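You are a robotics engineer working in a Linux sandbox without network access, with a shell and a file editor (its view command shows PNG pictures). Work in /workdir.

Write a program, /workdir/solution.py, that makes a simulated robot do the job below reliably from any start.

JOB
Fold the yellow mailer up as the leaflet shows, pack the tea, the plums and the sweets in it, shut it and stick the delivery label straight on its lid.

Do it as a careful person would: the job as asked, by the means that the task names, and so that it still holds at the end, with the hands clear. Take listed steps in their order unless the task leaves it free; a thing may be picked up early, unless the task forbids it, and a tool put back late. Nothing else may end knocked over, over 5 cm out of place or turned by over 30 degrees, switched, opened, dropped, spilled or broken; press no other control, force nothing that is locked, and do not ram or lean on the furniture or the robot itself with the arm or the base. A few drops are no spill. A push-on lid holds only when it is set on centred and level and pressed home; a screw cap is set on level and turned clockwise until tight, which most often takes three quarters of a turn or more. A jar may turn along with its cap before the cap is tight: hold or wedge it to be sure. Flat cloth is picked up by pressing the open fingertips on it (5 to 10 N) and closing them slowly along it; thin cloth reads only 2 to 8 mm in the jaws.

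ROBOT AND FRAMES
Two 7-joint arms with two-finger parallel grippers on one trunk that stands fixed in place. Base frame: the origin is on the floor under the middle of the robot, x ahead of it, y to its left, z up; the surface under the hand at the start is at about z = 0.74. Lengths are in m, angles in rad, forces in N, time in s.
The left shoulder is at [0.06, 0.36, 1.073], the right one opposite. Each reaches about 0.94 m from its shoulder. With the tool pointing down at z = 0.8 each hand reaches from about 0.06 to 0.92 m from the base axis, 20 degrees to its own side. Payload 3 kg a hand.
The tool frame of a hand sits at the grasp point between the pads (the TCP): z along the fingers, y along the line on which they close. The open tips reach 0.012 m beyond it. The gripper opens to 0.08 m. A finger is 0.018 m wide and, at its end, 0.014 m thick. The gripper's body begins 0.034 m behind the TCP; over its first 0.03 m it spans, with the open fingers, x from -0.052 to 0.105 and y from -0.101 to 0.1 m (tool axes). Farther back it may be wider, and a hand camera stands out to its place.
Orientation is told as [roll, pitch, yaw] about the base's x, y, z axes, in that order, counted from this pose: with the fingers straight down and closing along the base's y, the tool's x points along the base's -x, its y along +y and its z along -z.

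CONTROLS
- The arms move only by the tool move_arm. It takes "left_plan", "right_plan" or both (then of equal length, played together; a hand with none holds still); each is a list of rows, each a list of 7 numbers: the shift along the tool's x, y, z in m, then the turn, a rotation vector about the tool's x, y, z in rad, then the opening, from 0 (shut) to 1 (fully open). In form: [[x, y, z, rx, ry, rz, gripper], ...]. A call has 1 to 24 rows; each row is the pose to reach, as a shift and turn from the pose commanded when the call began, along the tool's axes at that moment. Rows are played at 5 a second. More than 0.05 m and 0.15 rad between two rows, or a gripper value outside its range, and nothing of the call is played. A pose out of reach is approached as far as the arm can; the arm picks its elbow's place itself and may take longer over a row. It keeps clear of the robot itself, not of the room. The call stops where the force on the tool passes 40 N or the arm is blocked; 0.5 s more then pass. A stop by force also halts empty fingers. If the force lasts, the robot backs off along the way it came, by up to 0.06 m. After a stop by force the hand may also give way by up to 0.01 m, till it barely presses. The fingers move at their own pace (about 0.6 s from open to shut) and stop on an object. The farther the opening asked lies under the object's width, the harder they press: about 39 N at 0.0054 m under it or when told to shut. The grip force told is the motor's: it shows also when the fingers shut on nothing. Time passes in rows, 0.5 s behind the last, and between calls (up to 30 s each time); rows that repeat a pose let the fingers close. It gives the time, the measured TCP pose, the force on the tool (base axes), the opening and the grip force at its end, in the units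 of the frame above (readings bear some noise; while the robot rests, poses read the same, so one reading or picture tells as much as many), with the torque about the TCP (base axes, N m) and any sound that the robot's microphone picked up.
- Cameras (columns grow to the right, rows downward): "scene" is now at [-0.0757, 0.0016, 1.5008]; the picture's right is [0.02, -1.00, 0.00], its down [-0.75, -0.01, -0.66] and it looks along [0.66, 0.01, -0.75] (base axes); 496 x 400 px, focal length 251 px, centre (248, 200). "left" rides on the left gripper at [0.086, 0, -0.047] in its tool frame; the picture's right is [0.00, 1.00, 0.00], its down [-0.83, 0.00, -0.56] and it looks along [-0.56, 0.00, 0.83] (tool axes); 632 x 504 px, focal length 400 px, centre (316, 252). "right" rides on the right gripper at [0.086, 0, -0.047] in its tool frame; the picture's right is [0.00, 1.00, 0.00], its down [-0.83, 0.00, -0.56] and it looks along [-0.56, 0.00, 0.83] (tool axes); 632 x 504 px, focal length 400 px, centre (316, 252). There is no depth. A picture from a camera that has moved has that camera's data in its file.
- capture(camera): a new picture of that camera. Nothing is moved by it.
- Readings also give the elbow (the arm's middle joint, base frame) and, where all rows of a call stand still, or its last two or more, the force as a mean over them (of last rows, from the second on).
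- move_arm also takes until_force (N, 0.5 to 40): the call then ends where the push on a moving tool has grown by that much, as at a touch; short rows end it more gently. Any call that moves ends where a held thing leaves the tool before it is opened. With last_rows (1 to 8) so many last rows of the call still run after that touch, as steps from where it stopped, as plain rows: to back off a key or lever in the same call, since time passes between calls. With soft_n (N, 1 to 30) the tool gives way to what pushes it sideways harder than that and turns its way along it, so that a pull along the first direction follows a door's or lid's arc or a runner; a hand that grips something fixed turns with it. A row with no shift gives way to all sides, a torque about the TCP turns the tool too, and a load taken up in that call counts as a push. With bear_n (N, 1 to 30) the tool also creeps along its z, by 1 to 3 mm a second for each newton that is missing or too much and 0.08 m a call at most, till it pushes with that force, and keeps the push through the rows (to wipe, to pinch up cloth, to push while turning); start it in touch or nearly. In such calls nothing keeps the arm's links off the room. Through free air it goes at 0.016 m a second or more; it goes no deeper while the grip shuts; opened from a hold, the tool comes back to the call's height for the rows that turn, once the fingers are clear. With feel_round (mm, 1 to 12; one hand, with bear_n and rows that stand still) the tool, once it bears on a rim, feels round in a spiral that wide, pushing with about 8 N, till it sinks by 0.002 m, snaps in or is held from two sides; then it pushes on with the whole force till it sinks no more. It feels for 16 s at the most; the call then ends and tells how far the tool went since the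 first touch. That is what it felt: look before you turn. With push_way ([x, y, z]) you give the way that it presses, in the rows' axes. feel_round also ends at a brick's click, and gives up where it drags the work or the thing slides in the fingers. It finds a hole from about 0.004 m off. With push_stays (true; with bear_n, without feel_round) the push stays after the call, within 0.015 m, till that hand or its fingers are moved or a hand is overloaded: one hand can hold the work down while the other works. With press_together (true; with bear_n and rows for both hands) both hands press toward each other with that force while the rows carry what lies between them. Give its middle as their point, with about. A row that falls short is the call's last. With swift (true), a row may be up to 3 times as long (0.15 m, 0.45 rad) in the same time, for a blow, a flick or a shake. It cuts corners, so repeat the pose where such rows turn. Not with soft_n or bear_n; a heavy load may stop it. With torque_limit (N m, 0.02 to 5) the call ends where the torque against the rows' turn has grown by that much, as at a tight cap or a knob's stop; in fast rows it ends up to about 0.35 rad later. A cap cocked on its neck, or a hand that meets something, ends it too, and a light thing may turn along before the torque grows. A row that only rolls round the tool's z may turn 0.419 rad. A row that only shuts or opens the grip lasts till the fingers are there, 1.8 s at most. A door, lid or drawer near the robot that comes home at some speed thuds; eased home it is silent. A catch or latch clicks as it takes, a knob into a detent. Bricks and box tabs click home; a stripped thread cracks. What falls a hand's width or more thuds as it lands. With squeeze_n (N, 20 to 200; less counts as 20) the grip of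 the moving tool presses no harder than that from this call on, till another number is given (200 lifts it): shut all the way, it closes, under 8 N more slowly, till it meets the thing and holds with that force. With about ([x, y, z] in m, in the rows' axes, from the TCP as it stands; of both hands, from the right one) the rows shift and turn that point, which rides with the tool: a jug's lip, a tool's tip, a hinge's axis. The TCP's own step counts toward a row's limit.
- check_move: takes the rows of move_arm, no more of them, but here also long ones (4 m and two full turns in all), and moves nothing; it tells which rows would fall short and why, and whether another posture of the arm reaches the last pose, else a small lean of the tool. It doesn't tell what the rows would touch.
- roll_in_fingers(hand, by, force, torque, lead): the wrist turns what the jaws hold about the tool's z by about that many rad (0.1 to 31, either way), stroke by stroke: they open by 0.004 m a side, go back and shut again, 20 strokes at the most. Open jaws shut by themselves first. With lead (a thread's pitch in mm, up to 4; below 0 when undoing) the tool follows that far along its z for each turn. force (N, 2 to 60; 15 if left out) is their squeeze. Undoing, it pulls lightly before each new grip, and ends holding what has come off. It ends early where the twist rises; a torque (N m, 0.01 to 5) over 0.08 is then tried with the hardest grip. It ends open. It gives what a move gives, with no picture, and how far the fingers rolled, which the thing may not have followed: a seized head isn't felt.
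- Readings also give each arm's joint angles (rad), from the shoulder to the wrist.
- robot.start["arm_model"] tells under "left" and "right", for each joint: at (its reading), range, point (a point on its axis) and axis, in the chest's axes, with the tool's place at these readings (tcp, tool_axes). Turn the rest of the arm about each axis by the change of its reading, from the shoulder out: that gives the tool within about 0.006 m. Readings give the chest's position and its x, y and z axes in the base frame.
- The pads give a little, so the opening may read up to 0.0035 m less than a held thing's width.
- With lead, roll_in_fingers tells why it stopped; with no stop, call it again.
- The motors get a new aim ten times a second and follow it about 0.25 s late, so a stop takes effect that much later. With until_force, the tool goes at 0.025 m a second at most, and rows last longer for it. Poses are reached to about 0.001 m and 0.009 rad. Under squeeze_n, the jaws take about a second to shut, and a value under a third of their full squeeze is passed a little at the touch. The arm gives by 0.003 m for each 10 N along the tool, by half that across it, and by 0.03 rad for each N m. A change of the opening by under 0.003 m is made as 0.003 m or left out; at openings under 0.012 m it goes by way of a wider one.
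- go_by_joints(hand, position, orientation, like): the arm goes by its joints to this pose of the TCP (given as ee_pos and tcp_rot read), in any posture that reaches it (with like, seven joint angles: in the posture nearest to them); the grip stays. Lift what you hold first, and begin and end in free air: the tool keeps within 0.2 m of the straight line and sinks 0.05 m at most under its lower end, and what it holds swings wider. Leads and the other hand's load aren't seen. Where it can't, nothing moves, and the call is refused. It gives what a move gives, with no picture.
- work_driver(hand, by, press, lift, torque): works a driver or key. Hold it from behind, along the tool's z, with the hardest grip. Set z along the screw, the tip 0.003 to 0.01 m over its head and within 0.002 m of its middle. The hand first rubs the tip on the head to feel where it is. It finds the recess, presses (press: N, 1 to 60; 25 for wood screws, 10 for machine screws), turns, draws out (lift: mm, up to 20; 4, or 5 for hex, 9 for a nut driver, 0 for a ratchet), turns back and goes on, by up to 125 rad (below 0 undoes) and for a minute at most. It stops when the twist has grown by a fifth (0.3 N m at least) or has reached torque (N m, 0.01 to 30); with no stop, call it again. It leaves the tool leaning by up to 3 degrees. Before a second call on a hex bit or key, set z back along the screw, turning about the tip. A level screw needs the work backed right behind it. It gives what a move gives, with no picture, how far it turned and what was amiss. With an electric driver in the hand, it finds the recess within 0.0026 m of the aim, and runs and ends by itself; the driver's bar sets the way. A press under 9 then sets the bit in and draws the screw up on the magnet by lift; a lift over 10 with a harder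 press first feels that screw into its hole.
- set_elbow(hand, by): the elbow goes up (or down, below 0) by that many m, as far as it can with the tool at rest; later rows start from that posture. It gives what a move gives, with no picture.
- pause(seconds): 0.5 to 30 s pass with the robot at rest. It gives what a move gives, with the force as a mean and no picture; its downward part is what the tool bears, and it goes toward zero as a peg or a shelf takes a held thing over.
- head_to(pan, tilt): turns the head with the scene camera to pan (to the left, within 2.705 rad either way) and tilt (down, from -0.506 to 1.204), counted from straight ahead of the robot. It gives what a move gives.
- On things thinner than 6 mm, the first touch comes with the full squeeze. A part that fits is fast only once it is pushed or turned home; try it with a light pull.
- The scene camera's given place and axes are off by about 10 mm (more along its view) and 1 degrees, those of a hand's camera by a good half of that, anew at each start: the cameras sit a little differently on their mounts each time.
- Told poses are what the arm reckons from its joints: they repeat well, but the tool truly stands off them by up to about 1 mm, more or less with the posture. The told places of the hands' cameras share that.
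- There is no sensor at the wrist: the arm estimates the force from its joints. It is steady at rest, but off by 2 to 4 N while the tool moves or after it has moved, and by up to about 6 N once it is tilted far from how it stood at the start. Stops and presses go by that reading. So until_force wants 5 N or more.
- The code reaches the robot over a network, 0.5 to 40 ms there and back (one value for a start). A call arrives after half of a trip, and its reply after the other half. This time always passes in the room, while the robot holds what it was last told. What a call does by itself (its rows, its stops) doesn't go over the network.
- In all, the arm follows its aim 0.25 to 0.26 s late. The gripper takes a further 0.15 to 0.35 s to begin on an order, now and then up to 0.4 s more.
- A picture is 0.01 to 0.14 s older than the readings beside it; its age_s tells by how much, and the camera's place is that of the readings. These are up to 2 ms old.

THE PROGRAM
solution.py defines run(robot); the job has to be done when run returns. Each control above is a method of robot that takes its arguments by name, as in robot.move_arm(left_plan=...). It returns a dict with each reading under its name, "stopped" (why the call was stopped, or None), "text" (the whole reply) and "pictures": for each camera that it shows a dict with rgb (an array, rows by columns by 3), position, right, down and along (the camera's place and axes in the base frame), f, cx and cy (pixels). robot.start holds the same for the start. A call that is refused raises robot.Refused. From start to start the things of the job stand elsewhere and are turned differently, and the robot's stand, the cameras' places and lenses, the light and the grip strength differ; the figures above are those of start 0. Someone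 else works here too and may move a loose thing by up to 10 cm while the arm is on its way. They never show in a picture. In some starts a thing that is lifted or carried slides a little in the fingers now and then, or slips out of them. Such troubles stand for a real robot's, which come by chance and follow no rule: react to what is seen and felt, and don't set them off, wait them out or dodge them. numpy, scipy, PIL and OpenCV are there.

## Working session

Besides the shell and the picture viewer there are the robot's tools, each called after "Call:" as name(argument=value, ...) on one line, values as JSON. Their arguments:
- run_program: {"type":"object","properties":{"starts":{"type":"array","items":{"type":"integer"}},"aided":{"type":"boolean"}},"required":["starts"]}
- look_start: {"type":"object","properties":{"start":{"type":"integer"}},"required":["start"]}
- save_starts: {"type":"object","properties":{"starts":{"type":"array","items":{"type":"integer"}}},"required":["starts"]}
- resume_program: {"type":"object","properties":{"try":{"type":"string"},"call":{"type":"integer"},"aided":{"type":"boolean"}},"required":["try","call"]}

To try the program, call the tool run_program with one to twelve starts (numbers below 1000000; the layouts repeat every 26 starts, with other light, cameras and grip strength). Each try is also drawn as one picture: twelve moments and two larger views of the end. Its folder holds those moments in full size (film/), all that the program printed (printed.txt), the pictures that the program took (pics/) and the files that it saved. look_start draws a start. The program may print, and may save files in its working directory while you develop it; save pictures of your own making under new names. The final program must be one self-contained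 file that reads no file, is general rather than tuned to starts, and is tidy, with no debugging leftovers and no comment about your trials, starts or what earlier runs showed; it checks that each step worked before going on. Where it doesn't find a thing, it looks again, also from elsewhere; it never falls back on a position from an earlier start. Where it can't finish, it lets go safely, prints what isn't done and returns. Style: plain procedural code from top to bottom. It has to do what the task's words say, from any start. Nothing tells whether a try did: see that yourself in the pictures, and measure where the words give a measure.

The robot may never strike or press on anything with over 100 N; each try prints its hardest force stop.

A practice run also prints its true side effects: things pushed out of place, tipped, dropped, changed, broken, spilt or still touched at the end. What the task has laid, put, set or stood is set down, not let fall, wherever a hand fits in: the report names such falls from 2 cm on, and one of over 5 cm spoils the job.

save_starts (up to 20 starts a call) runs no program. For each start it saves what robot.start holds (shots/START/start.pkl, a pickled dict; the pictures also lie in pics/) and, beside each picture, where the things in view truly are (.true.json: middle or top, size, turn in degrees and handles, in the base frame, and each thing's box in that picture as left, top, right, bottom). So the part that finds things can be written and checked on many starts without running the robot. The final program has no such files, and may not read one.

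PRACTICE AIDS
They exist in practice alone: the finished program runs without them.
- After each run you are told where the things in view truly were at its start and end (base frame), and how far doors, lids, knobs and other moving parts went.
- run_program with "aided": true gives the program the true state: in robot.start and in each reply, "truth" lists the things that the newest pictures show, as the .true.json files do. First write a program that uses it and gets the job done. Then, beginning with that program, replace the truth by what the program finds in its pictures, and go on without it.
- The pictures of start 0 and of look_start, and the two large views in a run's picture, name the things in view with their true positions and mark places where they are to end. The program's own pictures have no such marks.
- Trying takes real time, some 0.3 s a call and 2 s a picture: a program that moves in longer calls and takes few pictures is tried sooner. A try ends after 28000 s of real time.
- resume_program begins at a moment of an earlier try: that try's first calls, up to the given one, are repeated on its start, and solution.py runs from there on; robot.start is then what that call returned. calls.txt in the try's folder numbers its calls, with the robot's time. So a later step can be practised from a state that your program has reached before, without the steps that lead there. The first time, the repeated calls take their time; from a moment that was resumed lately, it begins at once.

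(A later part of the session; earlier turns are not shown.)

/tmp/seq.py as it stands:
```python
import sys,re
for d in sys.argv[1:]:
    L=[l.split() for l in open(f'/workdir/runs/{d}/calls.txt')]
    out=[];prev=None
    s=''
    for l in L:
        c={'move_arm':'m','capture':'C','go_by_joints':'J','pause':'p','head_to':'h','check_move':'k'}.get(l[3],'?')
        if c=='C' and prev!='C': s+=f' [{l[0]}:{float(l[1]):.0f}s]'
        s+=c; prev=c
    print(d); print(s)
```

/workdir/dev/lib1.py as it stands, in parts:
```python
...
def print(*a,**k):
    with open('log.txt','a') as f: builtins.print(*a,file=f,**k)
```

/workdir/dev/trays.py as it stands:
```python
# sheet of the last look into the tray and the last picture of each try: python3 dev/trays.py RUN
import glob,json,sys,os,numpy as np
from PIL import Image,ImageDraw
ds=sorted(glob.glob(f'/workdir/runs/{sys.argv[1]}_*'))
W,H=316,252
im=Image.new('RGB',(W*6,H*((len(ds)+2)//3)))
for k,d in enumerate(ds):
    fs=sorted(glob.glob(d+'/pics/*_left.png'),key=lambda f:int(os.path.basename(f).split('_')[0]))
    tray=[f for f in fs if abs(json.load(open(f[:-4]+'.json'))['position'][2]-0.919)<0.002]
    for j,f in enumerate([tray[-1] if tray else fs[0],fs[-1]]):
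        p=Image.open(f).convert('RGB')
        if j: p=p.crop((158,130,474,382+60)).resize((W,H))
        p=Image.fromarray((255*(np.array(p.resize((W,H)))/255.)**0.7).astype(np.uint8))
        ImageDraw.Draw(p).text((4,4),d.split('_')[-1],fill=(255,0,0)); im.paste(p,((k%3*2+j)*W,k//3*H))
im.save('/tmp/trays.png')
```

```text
truly, parts that move: yellow mailer right back ear turns from 90 (shut) to 0 (open) degrees: 0 at the start, 0 to 158.6 on the way, 90 at the end; yellow mailer right lid wing turns from 90 (shut) to 0 (open) degrees: 0 at the start, 0 to 164 on the way, 92.7 at the end; yellow mailer right wall top turns from 90 (shut) to 0 (open) degrees: 0 at the start, -0.3 to 92.2 on the way, 91 at the end; yellow mailer right outer wall turns from 90 (shut) to 0 (open) degrees: -0 at the start, -0.7 to 90.5 on the way, 89.6 at the end; yellow mailer right inner wall turns from 90 (shut) to 0 (open) degrees: 0 at the start, 0 to 140.9 on the way, 88.3 at the end; yellow mailer back wall turns from 90 (shut) to 0 (open) degrees: -0 at the start, -0 to 92.4 on the way, 90.9 at the end; yellow mailer lid turns from 90 (shut) to 0 (open) degrees: -0 at the start, -6.1 to 91.5 on the way, 91.5 at the end; yellow mailer right front ear turns from 90 (shut) to 0 (open) degrees: -0 at the start, -0 to 159.1 on the way, 89.5 at the end
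The mailer is folded, packed, shut and labelled.

start 785: the program ran to its end; ended at 935 s after 510 calls; force stops 0; side effects: none; picture: runs/087_start785/film.png
truly, at the start (base frame, m): yellow mailer middle [0.532, 0.042, 0.741], turned -116.0 degrees; tea middle [0.606, 0.463, 0.752], turned 131.0 degrees; yellow mailer inside top [0.535, 0.04, 0.743], turned -116.0 degrees; plums middle [0.504, 0.319, 0.751], turned -164.0 degrees; sweets middle [0.665, 0.309, 0.749], turned -138.0 degrees; delivery label middle [0.741, -0.333, 0.815], turned -77.0 degrees; yellow mailer right lid wing middle [0.642, -0.133, 0.741], turned to 0.0 degrees (shut 90.0, open 0.0); yellow mailer right back ear middle [0.557, -0.104, 0.741], turned to 0.0 degrees (shut 90.0, open 0.0); yellow mailer lid middle [0.689, -0.034, 0.741], turned to -0.0 degrees (shut 90.0, open 0.0); yellow mailer tuck flap middle [0.763, -0.07, 0.741], turned to -0.0 degrees (shut 90.0, open 0.0); label feeder middle [0.783, -0.324, 0.777], turned -77.0 degrees; yellow mailer back wall middle [0.611, 0.004, 0.741], turned to -0.0 degrees (shut 90.0, open 0.0); yellow mailer right outer wall middle [0.476, -0.074, 0.741], turned to -0.0 degrees (shut 90.0, open 0.0); yellow mailer right wall top middle [0.461, -0.104, 0.741], turned to 0.0 degrees (shut 90.0, open 0.0); yellow mailer left inner wall middle [0.617, 0.219, 0.741], turned to 0.0 degrees (shut 90.0, open 0.0); yellow mailer right inner wall middle [0.446, -0.134, 0.741], turned to 0.0 degrees (shut 90.0, open 0.0)
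truly, at the end (base frame, m): delivery label middle [0.498, -0.003, 0.802], turned -92.0 degrees; yellow mailer right wall top middle [0.498, -0.078, 0.802], turned to 92.1 degrees (shut 90.0, open 0.0); yellow mailer left wall top middle [0.503, 0.112, 0.803], turned to 88.6 degrees (shut 90.0, open 0.0); yellow mailer right outer wall middle [0.498, -0.081, 0.772], turned to 89.6 degrees (shut 90.0, open 0.0); yellow mailer left outer wall middle [0.504, 0.115, 0.772], turned to 89.5 degrees (shut 90.0, open 0.0); yellow mailer right lid wing middle [0.499, -0.068, 0.778], turned to 93.8 degrees (shut 90.0, open 0.0); yellow mailer right inner wall middle [0.498, -0.074, 0.772], turned to 87.2 degrees (shut 90.0, open 0.0); yellow mailer left lid wing middle [0.504, 0.103, 0.778], turned to 93.3 degrees (shut 90.0, open 0.0); yellow mailer left inner wall middle [0.503, 0.108, 0.773], turned to 90.8 degrees (shut 90.0, open 0.0); yellow mailer lid middle [0.501, 0.017, 0.8], turned to 91.5 degrees (shut 90.0, open 0.0); yellow mailer front wall middle [0.443, 0.019, 0.772], turned to 89.4 degrees (shut 90.0, open 0.0); yellow mailer tuck flap middle [0.446, 0.019, 0.771], turned to 88.1 degrees (shut 90.0, open 0.0); yellow mailer back wall middle [0.558, 0.015, 0.772], turned to 90.9 degrees (shut 90.0, open 0.0); label feeder middle [0.783, -0.324, 0.777], turned -77.0 degrees
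truly, parts that move: yellow mailer right lid wing turns from 90 (shut) to 0 (open) degrees: 0 at the start, 0 to 165 on the way, 93.8 at the end; yellow mailer right back ear turns from 90 (shut) to 0 (open) degrees: 0 at the start, 0 to 160.1 on the way, 89.8 at the end; yellow mailer lid turns from 90 (shut) to 0 (open) degrees: -0 at the start, -6.2 to 91.5 on the way, 91.5 at the end; yellow mailer tuck flap turns from 90 (shut) to 0 (open) degrees: -0 at the start, -0 to 113 on the way, 88.1 at the end; yellow mailer back wall turns from 90 (shut) to 0 (open) degrees: -0 at the start, -0 to 92.4 on the way, 90.9 at the end; yellow mailer right outer wall turns from 90 (shut) to 0 (open) degrees: -0 at the start, -1 to 90.5 on the way, 89.6 at the end; yellow mailer right wall top turns from 90 (shut) to 0 (open) degrees: 0 at the start, -0.3 to 93.3 on the way, 92.1 at the end; yellow mailer left inner wall turns from 90 (shut) to 0 (open) degrees: 0 at the start, 0 to 139.6 on the way, 90.8 at the end
Once more, as the carton slipped out of the fingers.
The mailer is folded, packed, shut and labelled.

start 787: the program ran to its end; ended at 991 s after 548 calls; force stops 0; side effects: none; picture: runs/087_start787/film.png
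truly, at the start (base frame, m): yellow mailer middle [0.483, -0.07, 0.741], turned -92.0 degrees; tea middle [0.6, 0.191, 0.752], turned 150.0 degrees; yellow mailer inside top [0.487, -0.07, 0.743], turned -92.0 degrees; plums middle [0.604, 0.305, 0.751], turned 93.0 degrees; sweets middle [0.434, 0.243, 0.749], turned 127.0 degrees; delivery label middle [0.54, -0.504, 0.815], turned -68.0 degrees; yellow mailer right back ear middle [0.565, -0.193, 0.741], turned to 0.0 degrees (shut 90.0, open 0.0); yellow mailer right wall top middle [0.477, -0.232, 0.741], turned to 0.0 degrees (shut 90.0, open 0.0); yellow mailer right outer wall middle [0.478, -0.199, 0.741], turned to -0.0 degrees (shut 90.0, open 0.0); yellow mailer right inner wall middle [0.475, -0.266, 0.741], turned to 0.0 degrees (shut 90.0, open 0.0); yellow mailer right lid wing middle [0.654, -0.186, 0.741], turned to 0.0 degrees (shut 90.0, open 0.0); yellow mailer back wall middle [0.571, -0.073, 0.741], turned to -0.0 degrees (shut 90.0, open 0.0); yellow mailer right front ear middle [0.392, -0.187, 0.741], turned to -0.0 degrees (shut 90.0, open 0.0); yellow mailer lid middle [0.657, -0.076, 0.741], turned to -0.0 degrees (shut 90.0, open 0.0); label feeder middle [0.58, -0.488, 0.777], turned -68.0 degrees; yellow mailer front wall middle [0.395, -0.066, 0.741], turned to 0.0 degrees (shut 90.0, open 0.0)
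truly, at the end (base frame, m): delivery label middle [0.56, 0.001, 0.802], turned -90.0 degrees; yellow mailer right wall top middle [0.562, -0.075, 0.802], turned to 91.1 degrees (shut 90.0, open 0.0); yellow mailer left wall top middle [0.562, 0.115, 0.802], turned to 91.0 degrees (shut 90.0, open 0.0); yellow mailer right outer wall middle [0.562, -0.079, 0.772], turned to 89.6 degrees (shut 90.0, open 0.0); yellow mailer left outer wall middle [0.561, 0.119, 0.772], turned to 89.6 degrees (shut 90.0, open 0.0); yellow mailer right lid wing middle [0.563, -0.066, 0.778], turned to 92.5 degrees (shut 90.0, open 0.0); yellow mailer right inner wall middle [0.562, -0.071, 0.772], turned to 88.3 degrees (shut 90.0, open 0.0); yellow mailer left lid wing middle [0.562, 0.106, 0.778], turned to 92.6 degrees (shut 90.0, open 0.0); yellow mailer left inner wall middle [0.562, 0.111, 0.772], turned to 88.3 degrees (shut 90.0, open 0.0); yellow mailer lid middle [0.563, 0.02, 0.8], turned to 91.5 degrees (shut 90.0, open 0.0); yellow mailer front wall middle [0.504, 0.02, 0.772], turned to 89.4 degrees (shut 90.0, open 0.0); yellow mailer tuck flap middle [0.507, 0.02, 0.771], turned to 88.1 degrees (shut 90.0, open 0.0); yellow mailer back wall middle [0.619, 0.02, 0.772], turned to 90.9 degrees (shut 90.0, open 0.0); label feeder middle [0.58, -0.488, 0.777], turned -68.0 degrees
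truly, parts that move: yellow mailer right back ear turns from 90 (shut) to 0 (open) degrees: 0 at the start, 0 to 158.5 on the way, 89.7 at the end; yellow mailer right wall top turns from 90 (shut) to 0 (open) degrees: 0 at the start, -0.3 to 92.3 on the way, 91.1 at the end; yellow mailer right outer wall turns from 90 (shut) to 0 (open) degrees: -0 at the start, -0.7 to 90.5 on the way, 89.6 at the end; yellow mailer right inner wall turns from 90 (shut) to 0 (open) degrees: 0 at the start, 0 to 139.8 on the way, 88.3 at the end; yellow mailer right lid wing turns from 90 (shut) to 0 (open) degrees: 0 at the start, 0 to 162.7 on the way, 92.5 at the end; yellow mailer back wall turns from 90 (shut) to 0 (open) degrees: -0 at the start, -0 to 92.4 on the way, 90.9 at the end; yellow mailer right front ear turns from 90 (shut) to 0 (open) degrees: -0 at the start, -0 to 161.3 on the way, 89.5 at the end; yellow mailer lid turns from 90 (shut) to 0 (open) degrees: -0 at the start, -6.2 to 91.5 on the way, 91.5 at the end
The mailer is folded, packed, shut and labelled.

start 788: the program ran to its end; ended at 991 s after 547 calls; force stops 0; side effects: none; picture: runs/087_start788/film.png
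truly, at the start (base frame, m): yellow mailer middle [0.391, -0.046, 0.741], turned -86.0 degrees; tea middle [0.548, 0.181, 0.752], turned -66.0 degrees; yellow mailer inside top [0.395, -0.046, 0.743], turned -86.0 degrees; plums middle [0.53, 0.3, 0.751], turned 154.0 degrees; sweets middle [0.663, 0.198, 0.749], turned -20.0 degrees; delivery label middle [0.514, -0.402, 0.815], turned -69.0 degrees; yellow mailer right lid wing middle [0.573, -0.144, 0.741], turned to 0.0 degrees (shut 90.0, open 0.0); yellow mailer right back ear middle [0.485, -0.16, 0.741], turned to 0.0 degrees (shut 90.0, open 0.0); label feeder middle [0.554, -0.386, 0.777], turned -69.0 degrees; yellow mailer left lid wing middle [0.559, 0.075, 0.741], turned to 0.0 degrees (shut 90.0, open 0.0); yellow mailer lid middle [0.565, -0.035, 0.741], turned to -0.0 degrees (shut 90.0, open 0.0); yellow mailer tuck flap middle [0.648, -0.029, 0.741], turned to -0.0 degrees (shut 90.0, open 0.0); leaflet middle [0.885, -0.128, 0.873], turned -87.0 degrees; yellow mailer left back ear middle [0.47, 0.08, 0.741], turned to 0.0 degrees (shut 90.0, open 0.0); yellow mailer back wall middle [0.479, -0.04, 0.741], turned to -0.0 degrees (shut 90.0, open 0.0); yellow mailer left inner wall middle [0.378, 0.15, 0.741], turned to 0.0 degrees (shut 90.0, open 0.0)
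truly, at the end (base frame, m): delivery label middle [0.539, 0.079, 0.802], turned -94.0 degrees; yellow mailer left wall top middle [0.549, 0.194, 0.802], turned to 91.6 degrees (shut 90.0, open 0.0); yellow mailer right wall top middle [0.533, 0.004, 0.802], turned to 91.4 degrees (shut 90.0, open 0.0); yellow mailer left outer wall middle [0.549, 0.197, 0.772], turned to 89.6 degrees (shut 90.0, open 0.0); yellow mailer right outer wall middle [0.533, 0.001, 0.772], turned to 89.6 degrees (shut 90.0, open 0.0); yellow mailer left lid wing middle [0.549, 0.185, 0.778], turned to 92.5 degrees (shut 90.0, open 0.0); yellow mailer right lid wing middle [0.535, 0.013, 0.778], turned to 92.7 degrees (shut 90.0, open 0.0); yellow mailer left inner wall middle [0.549, 0.19, 0.772], turned to 87.8 degrees (shut 90.0, open 0.0); yellow mailer right inner wall middle [0.534, 0.008, 0.772], turned to 87.9 degrees (shut 90.0, open 0.0); yellow mailer lid middle [0.542, 0.099, 0.8], turned to 91.5 degrees (shut 90.0, open 0.0); yellow mailer front wall middle [0.484, 0.104, 0.772], turned to 89.4 degrees (shut 90.0, open 0.0); yellow mailer tuck flap middle [0.487, 0.104, 0.771], turned to 88.1 degrees (shut 90.0, open 0.0); label feeder middle [0.554, -0.387, 0.777], turned -69.0 degrees; yellow mailer back wall middle [0.598, 0.095, 0.772], turned to 90.9 degrees (shut 90.0, open 0.0); leaflet middle [0.885, -0.128, 0.873], turned -87.0 degrees
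truly, parts that move: yellow mailer right lid wing turns from 90 (shut) to 0 (open) degrees: 0 at the start, 0 to 164.3 on the way, 92.7 at the end; yellow mailer right back ear turns from 90 (shut) to 0 (open) degrees: 0 at the start, 0 to 160 on the way, 90 at the end; yellow mailer left lid wing turns from 90 (shut) to 0 (open) degrees: 0 at the start, 0 to 165 on the way, 92.5 at the end; yellow mailer lid turns from 90 (shut) to 0 (open) degrees: -0 at the start, -6.6 to 91.5 on the way, 91.5 at the end; yellow mailer tuck flap turns from 90 (shut) to 0 (open) degrees: -0 at the start, -0 to 115.2 on the way, 88.1 at the end; yellow mailer left back ear turns from 90 (shut) to 0 (open) degrees: 0 at the start, 0 to 162.6 on the way, 89.5 at the end; yellow mailer back wall turns from 90 (shut) to 0 (open) degrees: -0 at the start, -0 to 92.4 on the way, 90.9 at the end; yellow mailer left inner wall turns from 90 (shut) to 0 (open) degrees: 0 at the start, 0 to 140.8 on the way, 87.8 at the end
The mailer is folded, packed, shut and labelled.

start 792: the program ran to its end; ended at 1103 s after 629 calls; force stops 0; side effects: none; picture: runs/087_start792/film.png
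truly, at the start (base frame, m): yellow mailer middle [0.612, -0.054, 0.741], turned 80.0 degrees; tea middle [0.471, 0.28, 0.752], turned -9.0 degrees; yellow mailer inside top [0.608, -0.054, 0.743], turned 80.0 degrees; plums middle [0.495, 0.19, 0.751], turned 83.0 degrees; sweets middle [0.594, 0.286, 0.749], turned -129.0 degrees; delivery label middle [0.646, -0.343, 0.815], turned -112.0 degrees; yellow mailer left outer wall middle [0.589, -0.181, 0.741], turned to -0.0 degrees (shut 90.0, open 0.0); yellow mailer left wall top middle [0.583, -0.215, 0.741], turned to 0.0 degrees (shut 90.0, open 0.0); yellow mailer left front ear middle [0.676, -0.188, 0.741], turned to -0.0 degrees (shut 90.0, open 0.0); yellow mailer left inner wall middle [0.577, -0.248, 0.741], turned to 0.0 degrees (shut 90.0, open 0.0); yellow mailer right lid wing middle [0.459, 0.084, 0.741], turned to 0.0 degrees (shut 90.0, open 0.0); yellow mailer right back ear middle [0.548, 0.079, 0.741], turned to 0.0 degrees (shut 90.0, open 0.0); yellow mailer right inner wall middle [0.647, 0.139, 0.741], turned to 0.0 degrees (shut 90.0, open 0.0); label feeder middle [0.686, -0.359, 0.777], turned -112.0 degrees; yellow mailer left back ear middle [0.505, -0.158, 0.741], turned to 0.0 degrees (shut 90.0, open 0.0); yellow mailer right wall top middle [0.641, 0.106, 0.741], turned to 0.0 degrees (shut 90.0, open 0.0)
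truly, at the end (base frame, m): delivery label middle [0.547, 0.08, 0.802], turned -93.0 degrees; yellow mailer right wall top middle [0.545, 0.003, 0.802], turned to 91.1 degrees (shut 90.0, open 0.0); yellow mailer left wall top middle [0.554, 0.193, 0.802], turned to 91.9 degrees (shut 90.0, open 0.0); yellow mailer right outer wall middle [0.545, 0.0, 0.772], turned to 89.6 degrees (shut 90.0, open 0.0); yellow mailer left outer wall middle [0.555, 0.196, 0.772], turned to 89.6 degrees (shut 90.0, open 0.0); yellow mailer right lid wing middle [0.546, 0.012, 0.778], turned to 92.4 degrees (shut 90.0, open 0.0); yellow mailer left lid wing middle [0.555, 0.184, 0.778], turned to 93.0 degrees (shut 90.0, open 0.0); yellow mailer right inner wall middle [0.545, 0.007, 0.772], turned to 88.2 degrees (shut 90.0, open 0.0); yellow mailer left inner wall middle [0.554, 0.189, 0.772], turned to 87.5 degrees (shut 90.0, open 0.0); yellow mailer lid middle [0.55, 0.098, 0.8], turned to 91.5 degrees (shut 90.0, open 0.0); yellow mailer front wall middle [0.492, 0.101, 0.772], turned to 89.4 degrees (shut 90.0, open 0.0); yellow mailer tuck flap middle [0.495, 0.101, 0.771], turned to 88.1 degrees (shut 90.0, open 0.0); yellow mailer back wall middle [0.607, 0.095, 0.772], turned to 90.9 degrees (shut 90.0, open 0.0); label feeder middle [0.686, -0.359, 0.777], turned -112.0 degrees
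truly, parts that move: yellow mailer left outer wall turns from 90 (shut) to 0 (open) degrees: -0 at the start, -0 to 90.5 on the way, 89.6 at the end; yellow mailer left wall top turns from 90 (shut) to 0 (open) degrees: 0 at the start, -0.3 to 93.2 on the way, 91.9 at the end; yellow mailer left front ear turns from 90 (shut) to 0 (open) degrees: -0 at the start, -0 to 159.9 on the way, 89.5 at the end; yellow mailer left inner wall turns from 90 (shut) to 0 (open) degrees: 0 at the start, 0 to 140.8 on the way, 87.5 at the end; yellow mailer right lid wing turns from 90 (shut) to 0 (open) degrees: 0 at the start, 0 to 161.8 on the way, 92.4 at the end; yellow mailer right back ear turns from 90 (shut) to 0 (open) degrees: 0 at the start, 0 to 159.8 on the way, 90 at the end; yellow mailer right inner wall turns from 90 (shut) to 0 (open) degrees: 0 at the start, 0 to 138 on the way, 88.2 at the end; yellow mailer left back ear turns from 90 (shut) to 0 (open) degrees: 0 at the start, 0 to 160.5 on the way, 89.8 at the end
The mailer is folded, packed, shut and labelled.

start 793: the program ran to its end; ended at 956 s after 533 calls; force stops 0; side effects: none; picture: runs/087_start793/film.png
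truly, at the start (base frame, m): yellow mailer middle [0.51, 0.083, 0.741], turned -41.0 degrees; tea middle [0.64, 0.419, 0.752], turned 91.0 degrees; yellow mailer inside top [0.512, 0.086, 0.743], turned -41.0 degrees; plums middle [0.428, 0.463, 0.751], turned -69.0 degrees; sweets middle [0.722, 0.49, 0.749], turned -166.0 degrees; delivery label middle [0.455, -0.315, 0.815], turned -72.0 degrees; yellow mailer right front ear middle [0.543, -0.062, 0.741], turned to -0.0 degrees (shut 90.0, open 0.0); yellow mailer front wall middle [0.452, 0.017, 0.741], turned to 0.0 degrees (shut 90.0, open 0.0); yellow mailer right outer wall middle [0.607, -0.002, 0.741], turned to -0.0 degrees (shut 90.0, open 0.0); yellow mailer left lid wing middle [0.543, 0.287, 0.741], turned to 0.0 degrees (shut 90.0, open 0.0); yellow mailer left back ear middle [0.477, 0.228, 0.741], turned to 0.0 degrees (shut 90.0, open 0.0); yellow mailer right wall top middle [0.632, -0.025, 0.741], turned to 0.0 degrees (shut 90.0, open 0.0); yellow mailer left inner wall middle [0.363, 0.213, 0.741], turned to 0.0 degrees (shut 90.0, open 0.0); yellow mailer right inner wall middle [0.657, -0.047, 0.741], turned to 0.0 degrees (shut 90.0, open 0.0); yellow mailer left wall top middle [0.388, 0.191, 0.741], turned to 0.0 degrees (shut 90.0, open 0.0); yellow mailer left front ear middle [0.362, 0.098, 0.741], turned to -0.0 degrees (shut 90.0, open 0.0)
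truly, at the end (base frame, m): delivery label middle [0.578, 0.102, 0.802], turned -73.0 degrees; yellow mailer right wall top middle [0.602, 0.031, 0.803], turned to 90.1 degrees (shut 90.0, open 0.0); yellow mailer left wall top middle [0.544, 0.212, 0.803], turned to 89.9 degrees (shut 90.0, open 0.0); yellow mailer right outer wall middle [0.603, 0.027, 0.772], turned to 89.5 degrees (shut 90.0, open 0.0); yellow mailer left outer wall middle [0.543, 0.215, 0.772], turned to 89.5 degrees (shut 90.0, open 0.0); yellow mailer left lid wing middle [0.548, 0.204, 0.778], turned to 92.0 degrees (shut 90.0, open 0.0); yellow mailer right lid wing middle [0.6, 0.04, 0.778], turned to 93.2 degrees (shut 90.0, open 0.0); yellow mailer right inner wall middle [0.601, 0.034, 0.772], turned to 89.2 degrees (shut 90.0, open 0.0); yellow mailer left inner wall middle [0.545, 0.208, 0.773], turned to 89.4 degrees (shut 90.0, open 0.0); label feeder middle [0.496, -0.301, 0.777], turned -72.0 degrees; yellow mailer lid middle [0.573, 0.121, 0.8], turned to 91.5 degrees (shut 90.0, open 0.0); yellow mailer front wall middle [0.518, 0.104, 0.772], turned to 89.4 degrees (shut 90.0, open 0.0); yellow mailer tuck flap middle [0.521, 0.105, 0.771], turned to 88.1 degrees (shut 90.0, open 0.0); yellow mailer back wall middle [0.627, 0.139, 0.772], turned to 90.9 degrees (shut 90.0, open 0.0)
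truly, parts that move: yellow mailer right front ear turns from 90 (shut) to 0 (open) degrees: -0 at the start, -0 to 160.2 on the way, 89.5 at the end; yellow mailer front wall turns from 90 (shut) to 0 (open) degrees: 0 at the start, 0 to 128.2 on the way, 89.4 at the end; yellow mailer right outer wall turns from 90 (shut) to 0 (open) degrees: -0 at the start, -0 to 90.6 on the way, 89.5 at the end; yellow mailer left lid wing turns from 90 (shut) to 0 (open) degrees: 0 at the start, 0 to 164.3 on the way, 92 at the end; yellow mailer left back ear turns from 90 (shut) to 0 (open) degrees: 0 at the start, -0.4 to 160.1 on the way, 90 at the end; yellow mailer right wall top turns from 90 (shut) to 0 (open) degrees: 0 at the start, -0.3 to 91.3 on the way, 90.1 at the end; yellow mailer left inner wall turns from 90 (shut) to 0 (open) degrees: 0 at the start, 0 to 139.4 on the way, 89.4 at the end; yellow mailer right inner wall turns from 90 (shut) to 0 (open) degrees: 0 at the start, 0 to 140.7 on the way, 89.2 at the end
Once more, as the carton slipped out of the fingers.
The mailer is folded, packed, shut and labelled.

start 794: the program ran to its end; ended at 1021 s after 565 calls; force stops 0; side effects: none; picture: runs/087_start794/film.png
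truly, at the start (base frame, m): yellow mailer middle [0.586, -0.004, 0.741], turned -12.0 degrees; tea middle [0.605, 0.339, 0.752], turned 104.0 degrees; yellow mailer inside top [0.586, 0.0, 0.743], turned -12.0 degrees; plums middle [0.594, 0.431, 0.751], turned -55.0 degrees; sweets middle [0.401, 0.226, 0.749], turned 57.0 degrees; delivery label middle [0.599, -0.348, 0.815], turned -59.0 degrees; label feeder middle [0.636, -0.326, 0.777], turned -59.0 degrees; yellow mailer front wall middle [0.567, -0.089, 0.741], turned to 0.0 degrees (shut 90.0, open 0.0); yellow mailer left lid wing middle [0.516, 0.191, 0.741], turned to 0.0 degrees (shut 90.0, open 0.0); yellow mailer right front ear middle [0.685, -0.114, 0.741], turned to -0.0 degrees (shut 90.0, open 0.0); yellow mailer tuck flap middle [0.64, 0.248, 0.741], turned to -0.0 degrees (shut 90.0, open 0.0); yellow mailer left front ear middle [0.45, -0.063, 0.741], turned to -0.0 degrees (shut 90.0, open 0.0); yellow mailer lid middle [0.622, 0.167, 0.741], turned to -0.0 degrees (shut 90.0, open 0.0); yellow mailer left back ear middle [0.486, 0.106, 0.741], turned to 0.0 degrees (shut 90.0, open 0.0); yellow mailer right outer wall middle [0.712, -0.031, 0.741], turned to -0.0 degrees (shut 90.0, open 0.0); yellow mailer left outer wall middle [0.46, 0.024, 0.741], turned to -0.0 degrees (shut 90.0, open 0.0)
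truly, at the end (base frame, m): delivery label middle [0.56, 0.102, 0.802], turned -102.0 degrees; yellow mailer right wall top middle [0.546, 0.027, 0.802], turned to 91.1 degrees (shut 90.0, open 0.0); yellow mailer left wall top middle [0.585, 0.214, 0.803], turned to 89.7 degrees (shut 90.0, open 0.0); yellow mailer right outer wall middle [0.545, 0.024, 0.772], turned to 89.6 degrees (shut 90.0, open 0.0); yellow mailer left outer wall middle [0.585, 0.217, 0.772], turned to 89.5 degrees (shut 90.0, open 0.0); yellow mailer right lid wing middle [0.549, 0.036, 0.778], turned to 93.0 degrees (shut 90.0, open 0.0); yellow mailer left lid wing middle [0.584, 0.204, 0.778], turned to 94.0 degrees (shut 90.0, open 0.0); yellow mailer left inner wall middle [0.584, 0.21, 0.773], turned to 89.6 degrees (shut 90.0, open 0.0); yellow mailer right inner wall middle [0.547, 0.031, 0.772], turned to 88.2 degrees (shut 90.0, open 0.0); yellow mailer lid middle [0.566, 0.12, 0.8], turned to 91.5 degrees (shut 90.0, open 0.0); yellow mailer front wall middle [0.509, 0.132, 0.772], turned to 89.4 degrees (shut 90.0, open 0.0); yellow mailer tuck flap middle [0.512, 0.131, 0.771], turned to 88.1 degrees (shut 90.0, open 0.0); yellow mailer back wall middle [0.621, 0.109, 0.772], turned to 90.9 degrees (shut 90.0, open 0.0); label feeder middle [0.636, -0.326, 0.777], turned -59.0 degrees
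truly, parts that move: yellow mailer front wall turns from 90 (shut) to 0 (open) degrees: 0 at the start, 0 to 128.6 on the way, 89.4 at the end; yellow mailer left lid wing turns from 90 (shut) to 0 (open) degrees: 0 at the start, 0 to 166.9 on the way, 94 at the end; yellow mailer right front ear turns from 90 (shut) to 0 (open) degrees: -0 at the start, -0 to 162.1 on the way, 89.5 at the end; yellow mailer tuck flap turns from 90 (shut) to 0 (open) degrees: -0 at the start, -0 to 114.1 on the way, 88.1 at the end; yellow mailer left front ear turns from 90 (shut) to 0 (open) degrees: -0 at the start, -0 to 160.1 on the way, 89.5 at the end; yellow mailer lid turns from 90 (shut) to 0 (open) degrees: -0 at the start, -6.5 to 91.5 on the way, 91.5 at the end; yellow mailer left back ear turns from 90 (shut) to 0 (open) degrees: 0 at the start, -0.4 to 160.6 on the way, 90 at the end; yellow mailer right outer wall turns from 90 (shut) to 0 (open) degrees: -0 at the start, -0 to 90.5 on the way, 89.6 at the end
The mailer is folded, packed, shut and labelled.

start 797: the program ran to its end; ended at 999 s after 556 calls; force stops 0; side effects: none; picture: runs/087_start797/film.png
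truly, at the start (base frame, m): yellow mailer middle [0.4, 0.154, 0.741], turned -102.0 degrees; tea middle [0.542, 0.492, 0.752], turned -177.0 degrees; yellow mailer inside top [0.404, 0.153, 0.743], turned -102.0 degrees; plums middle [0.387, 0.509, 0.751], turned 171.0 degrees; sweets middle [0.637, 0.388, 0.749], turned -130.0 degrees; delivery label middle [0.423, -0.104, 0.815], turned -121.0 degrees; yellow mailer tuck flap middle [0.652, 0.103, 0.741], turned to -0.0 degrees (shut 90.0, open 0.0); yellow mailer right lid wing middle [0.549, 0.012, 0.741], turned to 0.0 degrees (shut 90.0, open 0.0); yellow mailer lid middle [0.571, 0.119, 0.741], turned to -0.0 degrees (shut 90.0, open 0.0); leaflet middle [0.871, 0.127, 0.873], turned -91.0 degrees; yellow mailer right back ear middle [0.461, 0.019, 0.741], turned to 0.0 degrees (shut 90.0, open 0.0); yellow mailer back wall middle [0.486, 0.136, 0.741], turned to -0.0 degrees (shut 90.0, open 0.0); label feeder middle [0.459, -0.126, 0.777], turned -121.0 degrees; yellow mailer left lid wing middle [0.593, 0.226, 0.741], turned to 0.0 degrees (shut 90.0, open 0.0); yellow mailer left back ear middle [0.509, 0.255, 0.741], turned to 0.0 degrees (shut 90.0, open 0.0); yellow mailer right outer wall middle [0.374, 0.028, 0.741], turned to -0.0 degrees (shut 90.0, open 0.0)
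truly, at the end (base frame, m): delivery label middle [0.447, 0.302, 0.802], turned -113.0 degrees; yellow mailer right wall top middle [0.419, 0.229, 0.802], turned to 91.5 degrees (shut 90.0, open 0.0); yellow mailer left wall top middle [0.494, 0.405, 0.803], turned to 89.0 degrees (shut 90.0, open 0.0); yellow mailer right outer wall middle [0.418, 0.226, 0.772], turned to 89.6 degrees (shut 90.0, open 0.0); yellow mailer right lid wing middle [0.424, 0.238, 0.778], turned to 93.4 degrees (shut 90.0, open 0.0); yellow mailer right inner wall middle [0.421, 0.233, 0.772], turned to 87.8 degrees (shut 90.0, open 0.0); yellow mailer left outer wall middle [0.495, 0.408, 0.772], turned to 89.5 degrees (shut 90.0, open 0.0); yellow mailer left lid wing middle [0.491, 0.396, 0.778], turned to 91.6 degrees (shut 90.0, open 0.0); yellow mailer left inner wall middle [0.492, 0.401, 0.773], turned to 90.3 degrees (shut 90.0, open 0.0); yellow mailer lid middle [0.457, 0.317, 0.8], turned to 91.5 degrees (shut 90.0, open 0.0); yellow mailer front wall middle [0.403, 0.34, 0.772], turned to 89.4 degrees (shut 90.0, open 0.0); yellow mailer tuck flap middle [0.406, 0.338, 0.771], turned to 88.1 degrees (shut 90.0, open 0.0); yellow mailer back wall middle [0.509, 0.295, 0.772], turned to 90.9 degrees (shut 90.0, open 0.0); label feeder middle [0.459, -0.126, 0.777], turned -121.0 degrees
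truly, parts that move: yellow mailer tuck flap turns from 90 (shut) to 0 (open) degrees: -0 at the start, -0 to 110.6 on the way, 88.1 at the end; yellow mailer right lid wing turns from 90 (shut) to 0 (open) degrees: 0 at the start, 0 to 165.4 on the way, 93.4 at the end; yellow mailer lid turns from 90 (shut) to 0 (open) degrees: -0 at the start, -6.2 to 91.5 on the way, 91.5 at the end; yellow mailer right back ear turns from 90 (shut) to 0 (open) degrees: 0 at the start, 0 to 159.6 on the way, 90 at the end; yellow mailer back wall turns from 90 (shut) to 0 (open) degrees: -0 at the start, -0 to 92.4 on the way, 90.9 at the end; yellow mailer left lid wing turns from 90 (shut) to 0 (open) degrees: 0 at the start, 0 to 163.4 on the way, 91.6 at the end; yellow mailer left back ear turns from 90 (shut) to 0 (open) degrees: 0 at the start, -0.4 to 160.3 on the way, 89.8 at the end; yellow mailer right outer wall turns from 90 (shut) to 0 (open) degrees: -0 at the start, -0 to 90.6 on the way, 89.6 at the end
The mailer is folded, packed, shut and labelled.

start 798: the program ran to its end; ended at 1030 s after 568 calls; force stops 1, the hardest at 40 N; side effects: none; picture: runs/087_start798/film.png
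truly, at the start (base frame, m): yellow mailer middle [0.451, -0.092, 0.741], turned -7.0 degrees; tea middle [0.604, 0.25, 0.752], turned -108.0 degrees; yellow mailer inside top [0.451, -0.088, 0.743], turned -7.0 degrees; plums middle [0.384, 0.438, 0.751], turned -92.0 degrees; sweets middle [0.307, 0.25, 0.749], turned -113.0 degrees; delivery label middle [0.57, -0.345, 0.815], turned -116.0 degrees; yellow mailer tuck flap middle [0.481, 0.163, 0.741], turned to -0.0 degrees (shut 90.0, open 0.0); yellow mailer right wall top middle [0.613, -0.111, 0.741], turned to 0.0 degrees (shut 90.0, open 0.0); yellow mailer right inner wall middle [0.646, -0.115, 0.741], turned to 0.0 degrees (shut 90.0, open 0.0); yellow mailer right outer wall middle [0.579, -0.107, 0.741], turned to -0.0 degrees (shut 90.0, open 0.0); yellow mailer right front ear middle [0.56, -0.192, 0.741], turned to -0.0 degrees (shut 90.0, open 0.0); yellow mailer lid middle [0.471, 0.081, 0.741], turned to -0.0 degrees (shut 90.0, open 0.0); yellow mailer right back ear middle [0.581, -0.02, 0.741], turned to 0.0 degrees (shut 90.0, open 0.0); label feeder middle [0.608, -0.364, 0.777], turned -116.0 degrees; yellow mailer left lid wing middle [0.363, 0.095, 0.741], turned to 0.0 degrees (shut 90.0, open 0.0); yellow mailer right lid wing middle [0.58, 0.069, 0.741], turned to 0.0 degrees (shut 90.0, open 0.0)
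truly, at the end (base frame, m): delivery label middle [0.57, 0.125, 0.802], turned -90.0 degrees; yellow mailer left wall top middle [0.57, 0.238, 0.803], turned to 89.0 degrees (shut 90.0, open 0.0); yellow mailer right wall top middle [0.57, 0.048, 0.802], turned to 91.8 degrees (shut 90.0, open 0.0); yellow mailer left outer wall middle [0.57, 0.242, 0.772], turned to 89.5 degrees (shut 90.0, open 0.0); yellow mailer right outer wall middle [0.57, 0.044, 0.772], turned to 89.6 degrees (shut 90.0, open 0.0); yellow mailer left lid wing middle [0.571, 0.229, 0.778], turned to 92.6 degrees (shut 90.0, open 0.0); yellow mailer left inner wall middle [0.57, 0.234, 0.773], turned to 90.4 degrees (shut 90.0, open 0.0); yellow mailer right lid wing middle [0.571, 0.058, 0.778], turned to 94.4 degrees (shut 90.0, open 0.0); yellow mailer right inner wall middle [0.57, 0.052, 0.772], turned to 87.6 degrees (shut 90.0, open 0.0); yellow mailer lid middle [0.571, 0.143, 0.8], turned to 91.5 degrees (shut 90.0, open 0.0); yellow mailer front wall middle [0.513, 0.143, 0.772], turned to 89.4 degrees (shut 90.0, open 0.0); yellow mailer tuck flap middle [0.516, 0.143, 0.771], turned to 88.1 degrees (shut 90.0, open 0.0); yellow mailer back wall middle [0.627, 0.143, 0.772], turned to 90.9 degrees (shut 90.0, open 0.0); label feeder middle [0.608, -0.364, 0.777], turned -116.0 degrees
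truly, parts that move: yellow mailer tuck flap turns from 90 (shut) to 0 (open) degrees: -0 at the start, -0 to 122.1 on the way, 88.1 at the end; yellow mailer right wall top turns from 90 (shut) to 0 (open) degrees: 0 at the start, -0.3 to 93 on the way, 91.8 at the end; yellow mailer right inner wall turns from 90 (shut) to 0 (open) degrees: 0 at the start, 0 to 140.7 on the way, 87.6 at the end; yellow mailer right outer wall turns from 90 (shut) to 0 (open) degrees: -0 at the start, -1.2 to 90.6 on the way, 89.6 at the end; yellow mailer right front ear turns from 90 (shut) to 0 (open) degrees: -0 at the start, -0 to 161.3 on the way, 89.5 at the end; yellow mailer lid turns from 90 (shut) to 0 (open) degrees: -0 at the start, -7.5 to 91.5 on the way, 91.5 at the end; yellow mailer right back ear turns from 90 (shut) to 0 (open) degrees: 0 at the start, 0 to 161.7 on the way, 89.5 at the end; yellow mailer left lid wing turns from 90 (shut) to 0 (open) degrees: 0 at the start, 0 to 166.4 on the way, 92.6 at the end
Once more, as stopped in row 1 (left hand): the force on the tool passed its limit at 40 N (the readings are from after the stop); the commanded pose is now the measured one.
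The mailer is folded, packed, shut and labelled.

start 803: the program ran to its end; ended at 985 s after 539 calls; force stops 0; side effects: none; picture: runs/087_start803/film.png
truly, at the start (base frame, m): yellow mailer middle [0.539, 0.122, 0.741], turned -74.0 degrees; tea middle [0.6, 0.364, 0.752], turned 102.0 degrees; yellow mailer inside top [0.542, 0.123, 0.743], turned -74.0 degrees; plums middle [0.543, 0.462, 0.751], turned 142.0 degrees; sweets middle [0.754, 0.51, 0.749], turned -38.0 degrees; delivery label middle [0.69, -0.155, 0.815], turned -58.0 degrees; yellow mailer right wall top middle [0.584, -0.034, 0.741], turned to 0.0 degrees (shut 90.0, open 0.0); yellow mailer right inner wall middle [0.593, -0.066, 0.741], turned to 0.0 degrees (shut 90.0, open 0.0); yellow mailer right outer wall middle [0.574, -0.002, 0.741], turned to -0.0 degrees (shut 90.0, open 0.0); label feeder middle [0.727, -0.132, 0.777], turned -58.0 degrees; yellow mailer right back ear middle [0.655, 0.03, 0.741], turned to 0.0 degrees (shut 90.0, open 0.0); yellow mailer right front ear middle [0.488, -0.017, 0.741], turned to -0.0 degrees (shut 90.0, open 0.0); yellow mailer right lid wing middle [0.737, 0.065, 0.741], turned to 0.0 degrees (shut 90.0, open 0.0); yellow mailer left inner wall middle [0.485, 0.311, 0.741], turned to 0.0 degrees (shut 90.0, open 0.0); yellow mailer back wall middle [0.623, 0.146, 0.741], turned to -0.0 degrees (shut 90.0, open 0.0); yellow mailer left wall top middle [0.494, 0.279, 0.741], turned to 0.0 degrees (shut 90.0, open 0.0)
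truly, at the end (base frame, m): delivery label middle [0.526, 0.123, 0.802], turned -113.0 degrees; yellow mailer right wall top middle [0.497, 0.053, 0.802], turned to 91.4 degrees (shut 90.0, open 0.0); yellow mailer left wall top middle [0.574, 0.227, 0.803], turned to 88.7 degrees (shut 90.0, open 0.0); yellow mailer right outer wall middle [0.496, 0.05, 0.772], turned to 89.6 degrees (shut 90.0, open 0.0); yellow mailer right lid wing middle [0.502, 0.061, 0.778], turned to 93.7 degrees (shut 90.0, open 0.0); yellow mailer left outer wall middle [0.576, 0.23, 0.772], turned to 89.5 degrees (shut 90.0, open 0.0); yellow mailer right inner wall middle [0.499, 0.056, 0.772], turned to 87.9 degrees (shut 90.0, open 0.0); yellow mailer left lid wing middle [0.571, 0.219, 0.778], turned to 91.3 degrees (shut 90.0, open 0.0); yellow mailer left inner wall middle [0.573, 0.223, 0.773], turned to 90.6 degrees (shut 90.0, open 0.0); yellow mailer lid middle [0.536, 0.14, 0.8], turned to 91.4 degrees (shut 90.0, open 0.0); yellow mailer front wall middle [0.483, 0.163, 0.772], turned to 89.4 degrees (shut 90.0, open 0.0); yellow mailer tuck flap middle [0.486, 0.162, 0.771], turned to 88.2 degrees (shut 90.0, open 0.0); yellow mailer back wall middle [0.588, 0.117, 0.772], turned to 91.0 degrees (shut 90.0, open 0.0); label feeder middle [0.727, -0.132, 0.777], turned -58.0 degrees; leaflet middle [0.928, 0.227, 0.873], turned -83.0 degrees
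truly, parts that move: yellow mailer right wall top turns from 90 (shut) to 0 (open) degrees: 0 at the start, -0.3 to 92.7 on the way, 91.4 at the end; yellow mailer right inner wall turns from 90 (shut) to 0 (open) degrees: 0 at the start, 0 to 140.3 on the way, 87.9 at the end; yellow mailer right outer wall turns from 90 (shut) to 0 (open) degrees: -0 at the start, -0 to 90.6 on the way, 89.6 at the end; yellow mailer right back ear turns from 90 (shut) to 0 (open) degrees: 0 at the start, 0 to 161.4 on the way, 90 at the end; yellow mailer right front ear turns from 90 (shut) to 0 (open) degrees: -0 at the start, -0 to 161.1 on the way, 89.5 at the end; yellow mailer right lid wing turns from 90 (shut) to 0 (open) degrees: 0 at the start, 0 to 165.1 on the way, 93.7 at the end; yellow mailer left inner wall turns from 90 (shut) to 0 (open) degrees: 0 at the start, 0 to 140.5 on the way, 90.6 at the end; yellow mailer back wall turns from 90 (shut) to 0 (open) degrees: -0 at the start, -0 to 92.4 on the way, 91 at the end
The mailer is folded, packed, shut and labelled.
```

```bash
cd /workdir && python3 dev/trays.py 087 && python3 /tmp/seq.py 087_start798 087_start785 | cut -c1-1400; cmp solution.py runs/087_start780/solution.py && echo same; python3 - <<'E'
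import math
T={780:((.55,.005),(.53,.195),-84,(.541,.08)),781:((.531,-.095),(.548,.095),-96,(.535,-.021)),782:((.518,-.017),(.54,.172),-96,(.526,.058)),785:((.498,-.078),(.503,.112),-92,(.498,-.003)),787:((.562,-.075),(.562,.115),-90,(.56,.001)),788:((.533,.004),(.549,.194),-94,(.539,.079)),792:((.545,.003),(.554,.193),-93,(.547,.08)),793:((.602,.031),(.544,.212),-73,(.578,.102)),794:((.546,.027),(.585,.214),-102,(.56,.102)),797:((.419,.229),(.494,.405),-113,(.447,.302)),798:((.57,.048),(.57,.238),-90,(.57,.125)),803:((.497,.053),(.574,.227),-113,(.526,.123))}
for s,(r,l,a,p) in T.items():
    t=math.atan2(r[1]-l[1],r[0]-l[0]); d=(p[0]-(r[0]+l[0])/2,p[1]-(r[1]+l[1])/2)
    print(s,'slant %.1f'%(a-math.degrees(t)),'at mm %.0f %.0f'%(1e3*(d[0]*math.cos(t)+d[1]*math.sin(t)),1e3*(-d[0]*math.sin(t)+d[1]*math.cos(t))))
E
```

```text
087_start798
hm [3:4s]CCCCm [8:9s]CCm [11:12s]CCm [14:14s]CCm [17:19s]Cm [19:20s]CmJm [23:28s]Cm [25:30s]CmmmmmmmmmJmmmmmmmmJmJ [47:73s]CCCmmmmmmmmmJmJ [62:98s]CCCmmmmmmmmJmJ [76:122s]CCCmmmmmmmmmpmmmJmmJ [96:166s]CCCmmmm [103:178s]CCmmmmmpmmJ [114:210s]CCmmmmmmJmmJ [126:227s]CCCmmmm [133:238s]CCmmmmmJm [142:253s]CCmmmmmmmJ [152:267s]CCmmmmmpmmJ [163:300s]CCmmJmmmm [172:314s]CCmmmmmmmJ [182:329s]CCmmmmmmmmmmmmmJ [198:363s]CCmmJmmmm [207:377s]CCmmmmmpmmmmmmpmmJ [225:413s]CCmmJ [230:418s]CCCmmmmmmmmmmmmmpmpmmmmmmJmJ [258:471s]CCCmmmmmmmmmmpmmmmmmmmmm [282:507s]CCmmmmmmmmmmmmmmmmmmmmmJmmJ [309:560s]CCCmmmmmmmmmmmmmpmpmmmmJ [333:608s]CCmmmmmmmmmmmmmmmmmmmmmmmJmJ [361:658s]CCCm [365:662s]Cm [367:664s]Cmmmmm [373:673s]Cmmmmm [379:682s]Cmm [382:687s]Cm [384:689s]Cmmmmm [390:699s]Cmmmmm [396:708s]Cmmmmmm [403:728s]Cm [405:730s]CmmmmmmmmmJm [417:755s]Cm [419:757s]Cmmmmm [425:767s]Cmmmmm [431:776s]Cmmm [435:782s]CmmJ [439:788s]CCCmmmmm [447:802s]CCmmmmmpmmJ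 [458:827s]CCmmJmmmmm [468:847s]CCmmmmmpmmJ [479:872s]CCmmmmmpmmmmmJ [493:897s]CCmmmmmmmmmmmmmpmmJmmJ [515:941s]CCCm [519:945s]CJkkmmmmmmmm [531:969s]CmJkmmmmmmmmJ [544:998s]CCCCCmmmpmmmpmmmpmmJ [564:1030s]CCCCC
087_start785
hm [3:4s]CCCCm [8:9s]CCm [11:12s]CCm [14:14s]CCm [17:18s]CmJm [21:26s]Cm [23:28s]CmmmmmmmmmJmmmmmmmmmJmJ [46:72s]CCCmmmmmmmmmpmmmJmmJ [66:117s]CCCmmmm [73:128s]CCmmmmmpmmJ [84:160s]CCmmmmmJm [93:174s]CCmmmmmmmJ [103:188s]CCmmmmmpmmJ [114:220s]CCmmmmmmmmmmmmmJ [130:253s]CCmmJmmmm [139:267s]CCmmmmmpmmmmmmpmmJ [157:302s]CCmmJ [162:307s]CCCmmmmmmmmmmmmmpmpmmmmmmJmJ [190:361s]CCCmmmmmmmmmmpmmmmmmmmmm [214:396s]CCmmmmmmmmmmmmmmmmmmmmmmJmmJ [242:449s]CCCmmmmmmmmmmmmmpmpmmmmJ [266:498s]CCmmmmmmmmmmmmmmmmmmmmmmmmJmJ [295:550s]CCCm [299:556s]Cm [301:557s]Cmmmmm [307:567s]Cmmmmm [313:576s]Cmm [316:582s]Cm [318:584s]Cmmmmm [324:595s]Cmmmmm [330:604s]Cmmmmmm [337:622s]Cm [339:624s]CmmmmmmmmmJ [350:643s]CCCmm [355:649s]Cmm [358:654s]Cm [360:656s]Cm [362:658s]Cmmmmm [368:668s]Cmmmmm [374:677s]Cmmm [378:683s]CmmJ [382:689s]CCCmmmmm [390:703s]CCmmmmmpmmJ [401:728s]CCmmJmmmmm [411:748s]CCmmmmmpmmJ [422:773s]CCmmmmmpmmmmmJ [436:798s]CCmmmmmmmmmmmmpmmJmmJ [457:840s]CCCm [461:843s]CJkkmmmmmmmm [473:873s]CmJkmmmmmmmmJ [486:904s]CCCCCmmmpmmmpmmmpmmJ [506:935s]CCCCC
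same
780 slant -0.0 at mm 20 -1
781 slant -0.9 at mm 21 -3
782 slant 0.6 at mm 20 -1
785 slant -0.5 at mm 20 -2
787 slant 0.0 at mm 19 -2
788 slant 0.8 at mm 20 -0
792 slant -0.3 at mm 18 -2
793 slant -0.8 at mm 20 -1
794 slant -0.2 at mm 19 -2
797 slant 0.1 at mm 18 -3
798 slant 0.0 at mm 18 -0
803 slant 0.9 at mm 19 -2
```

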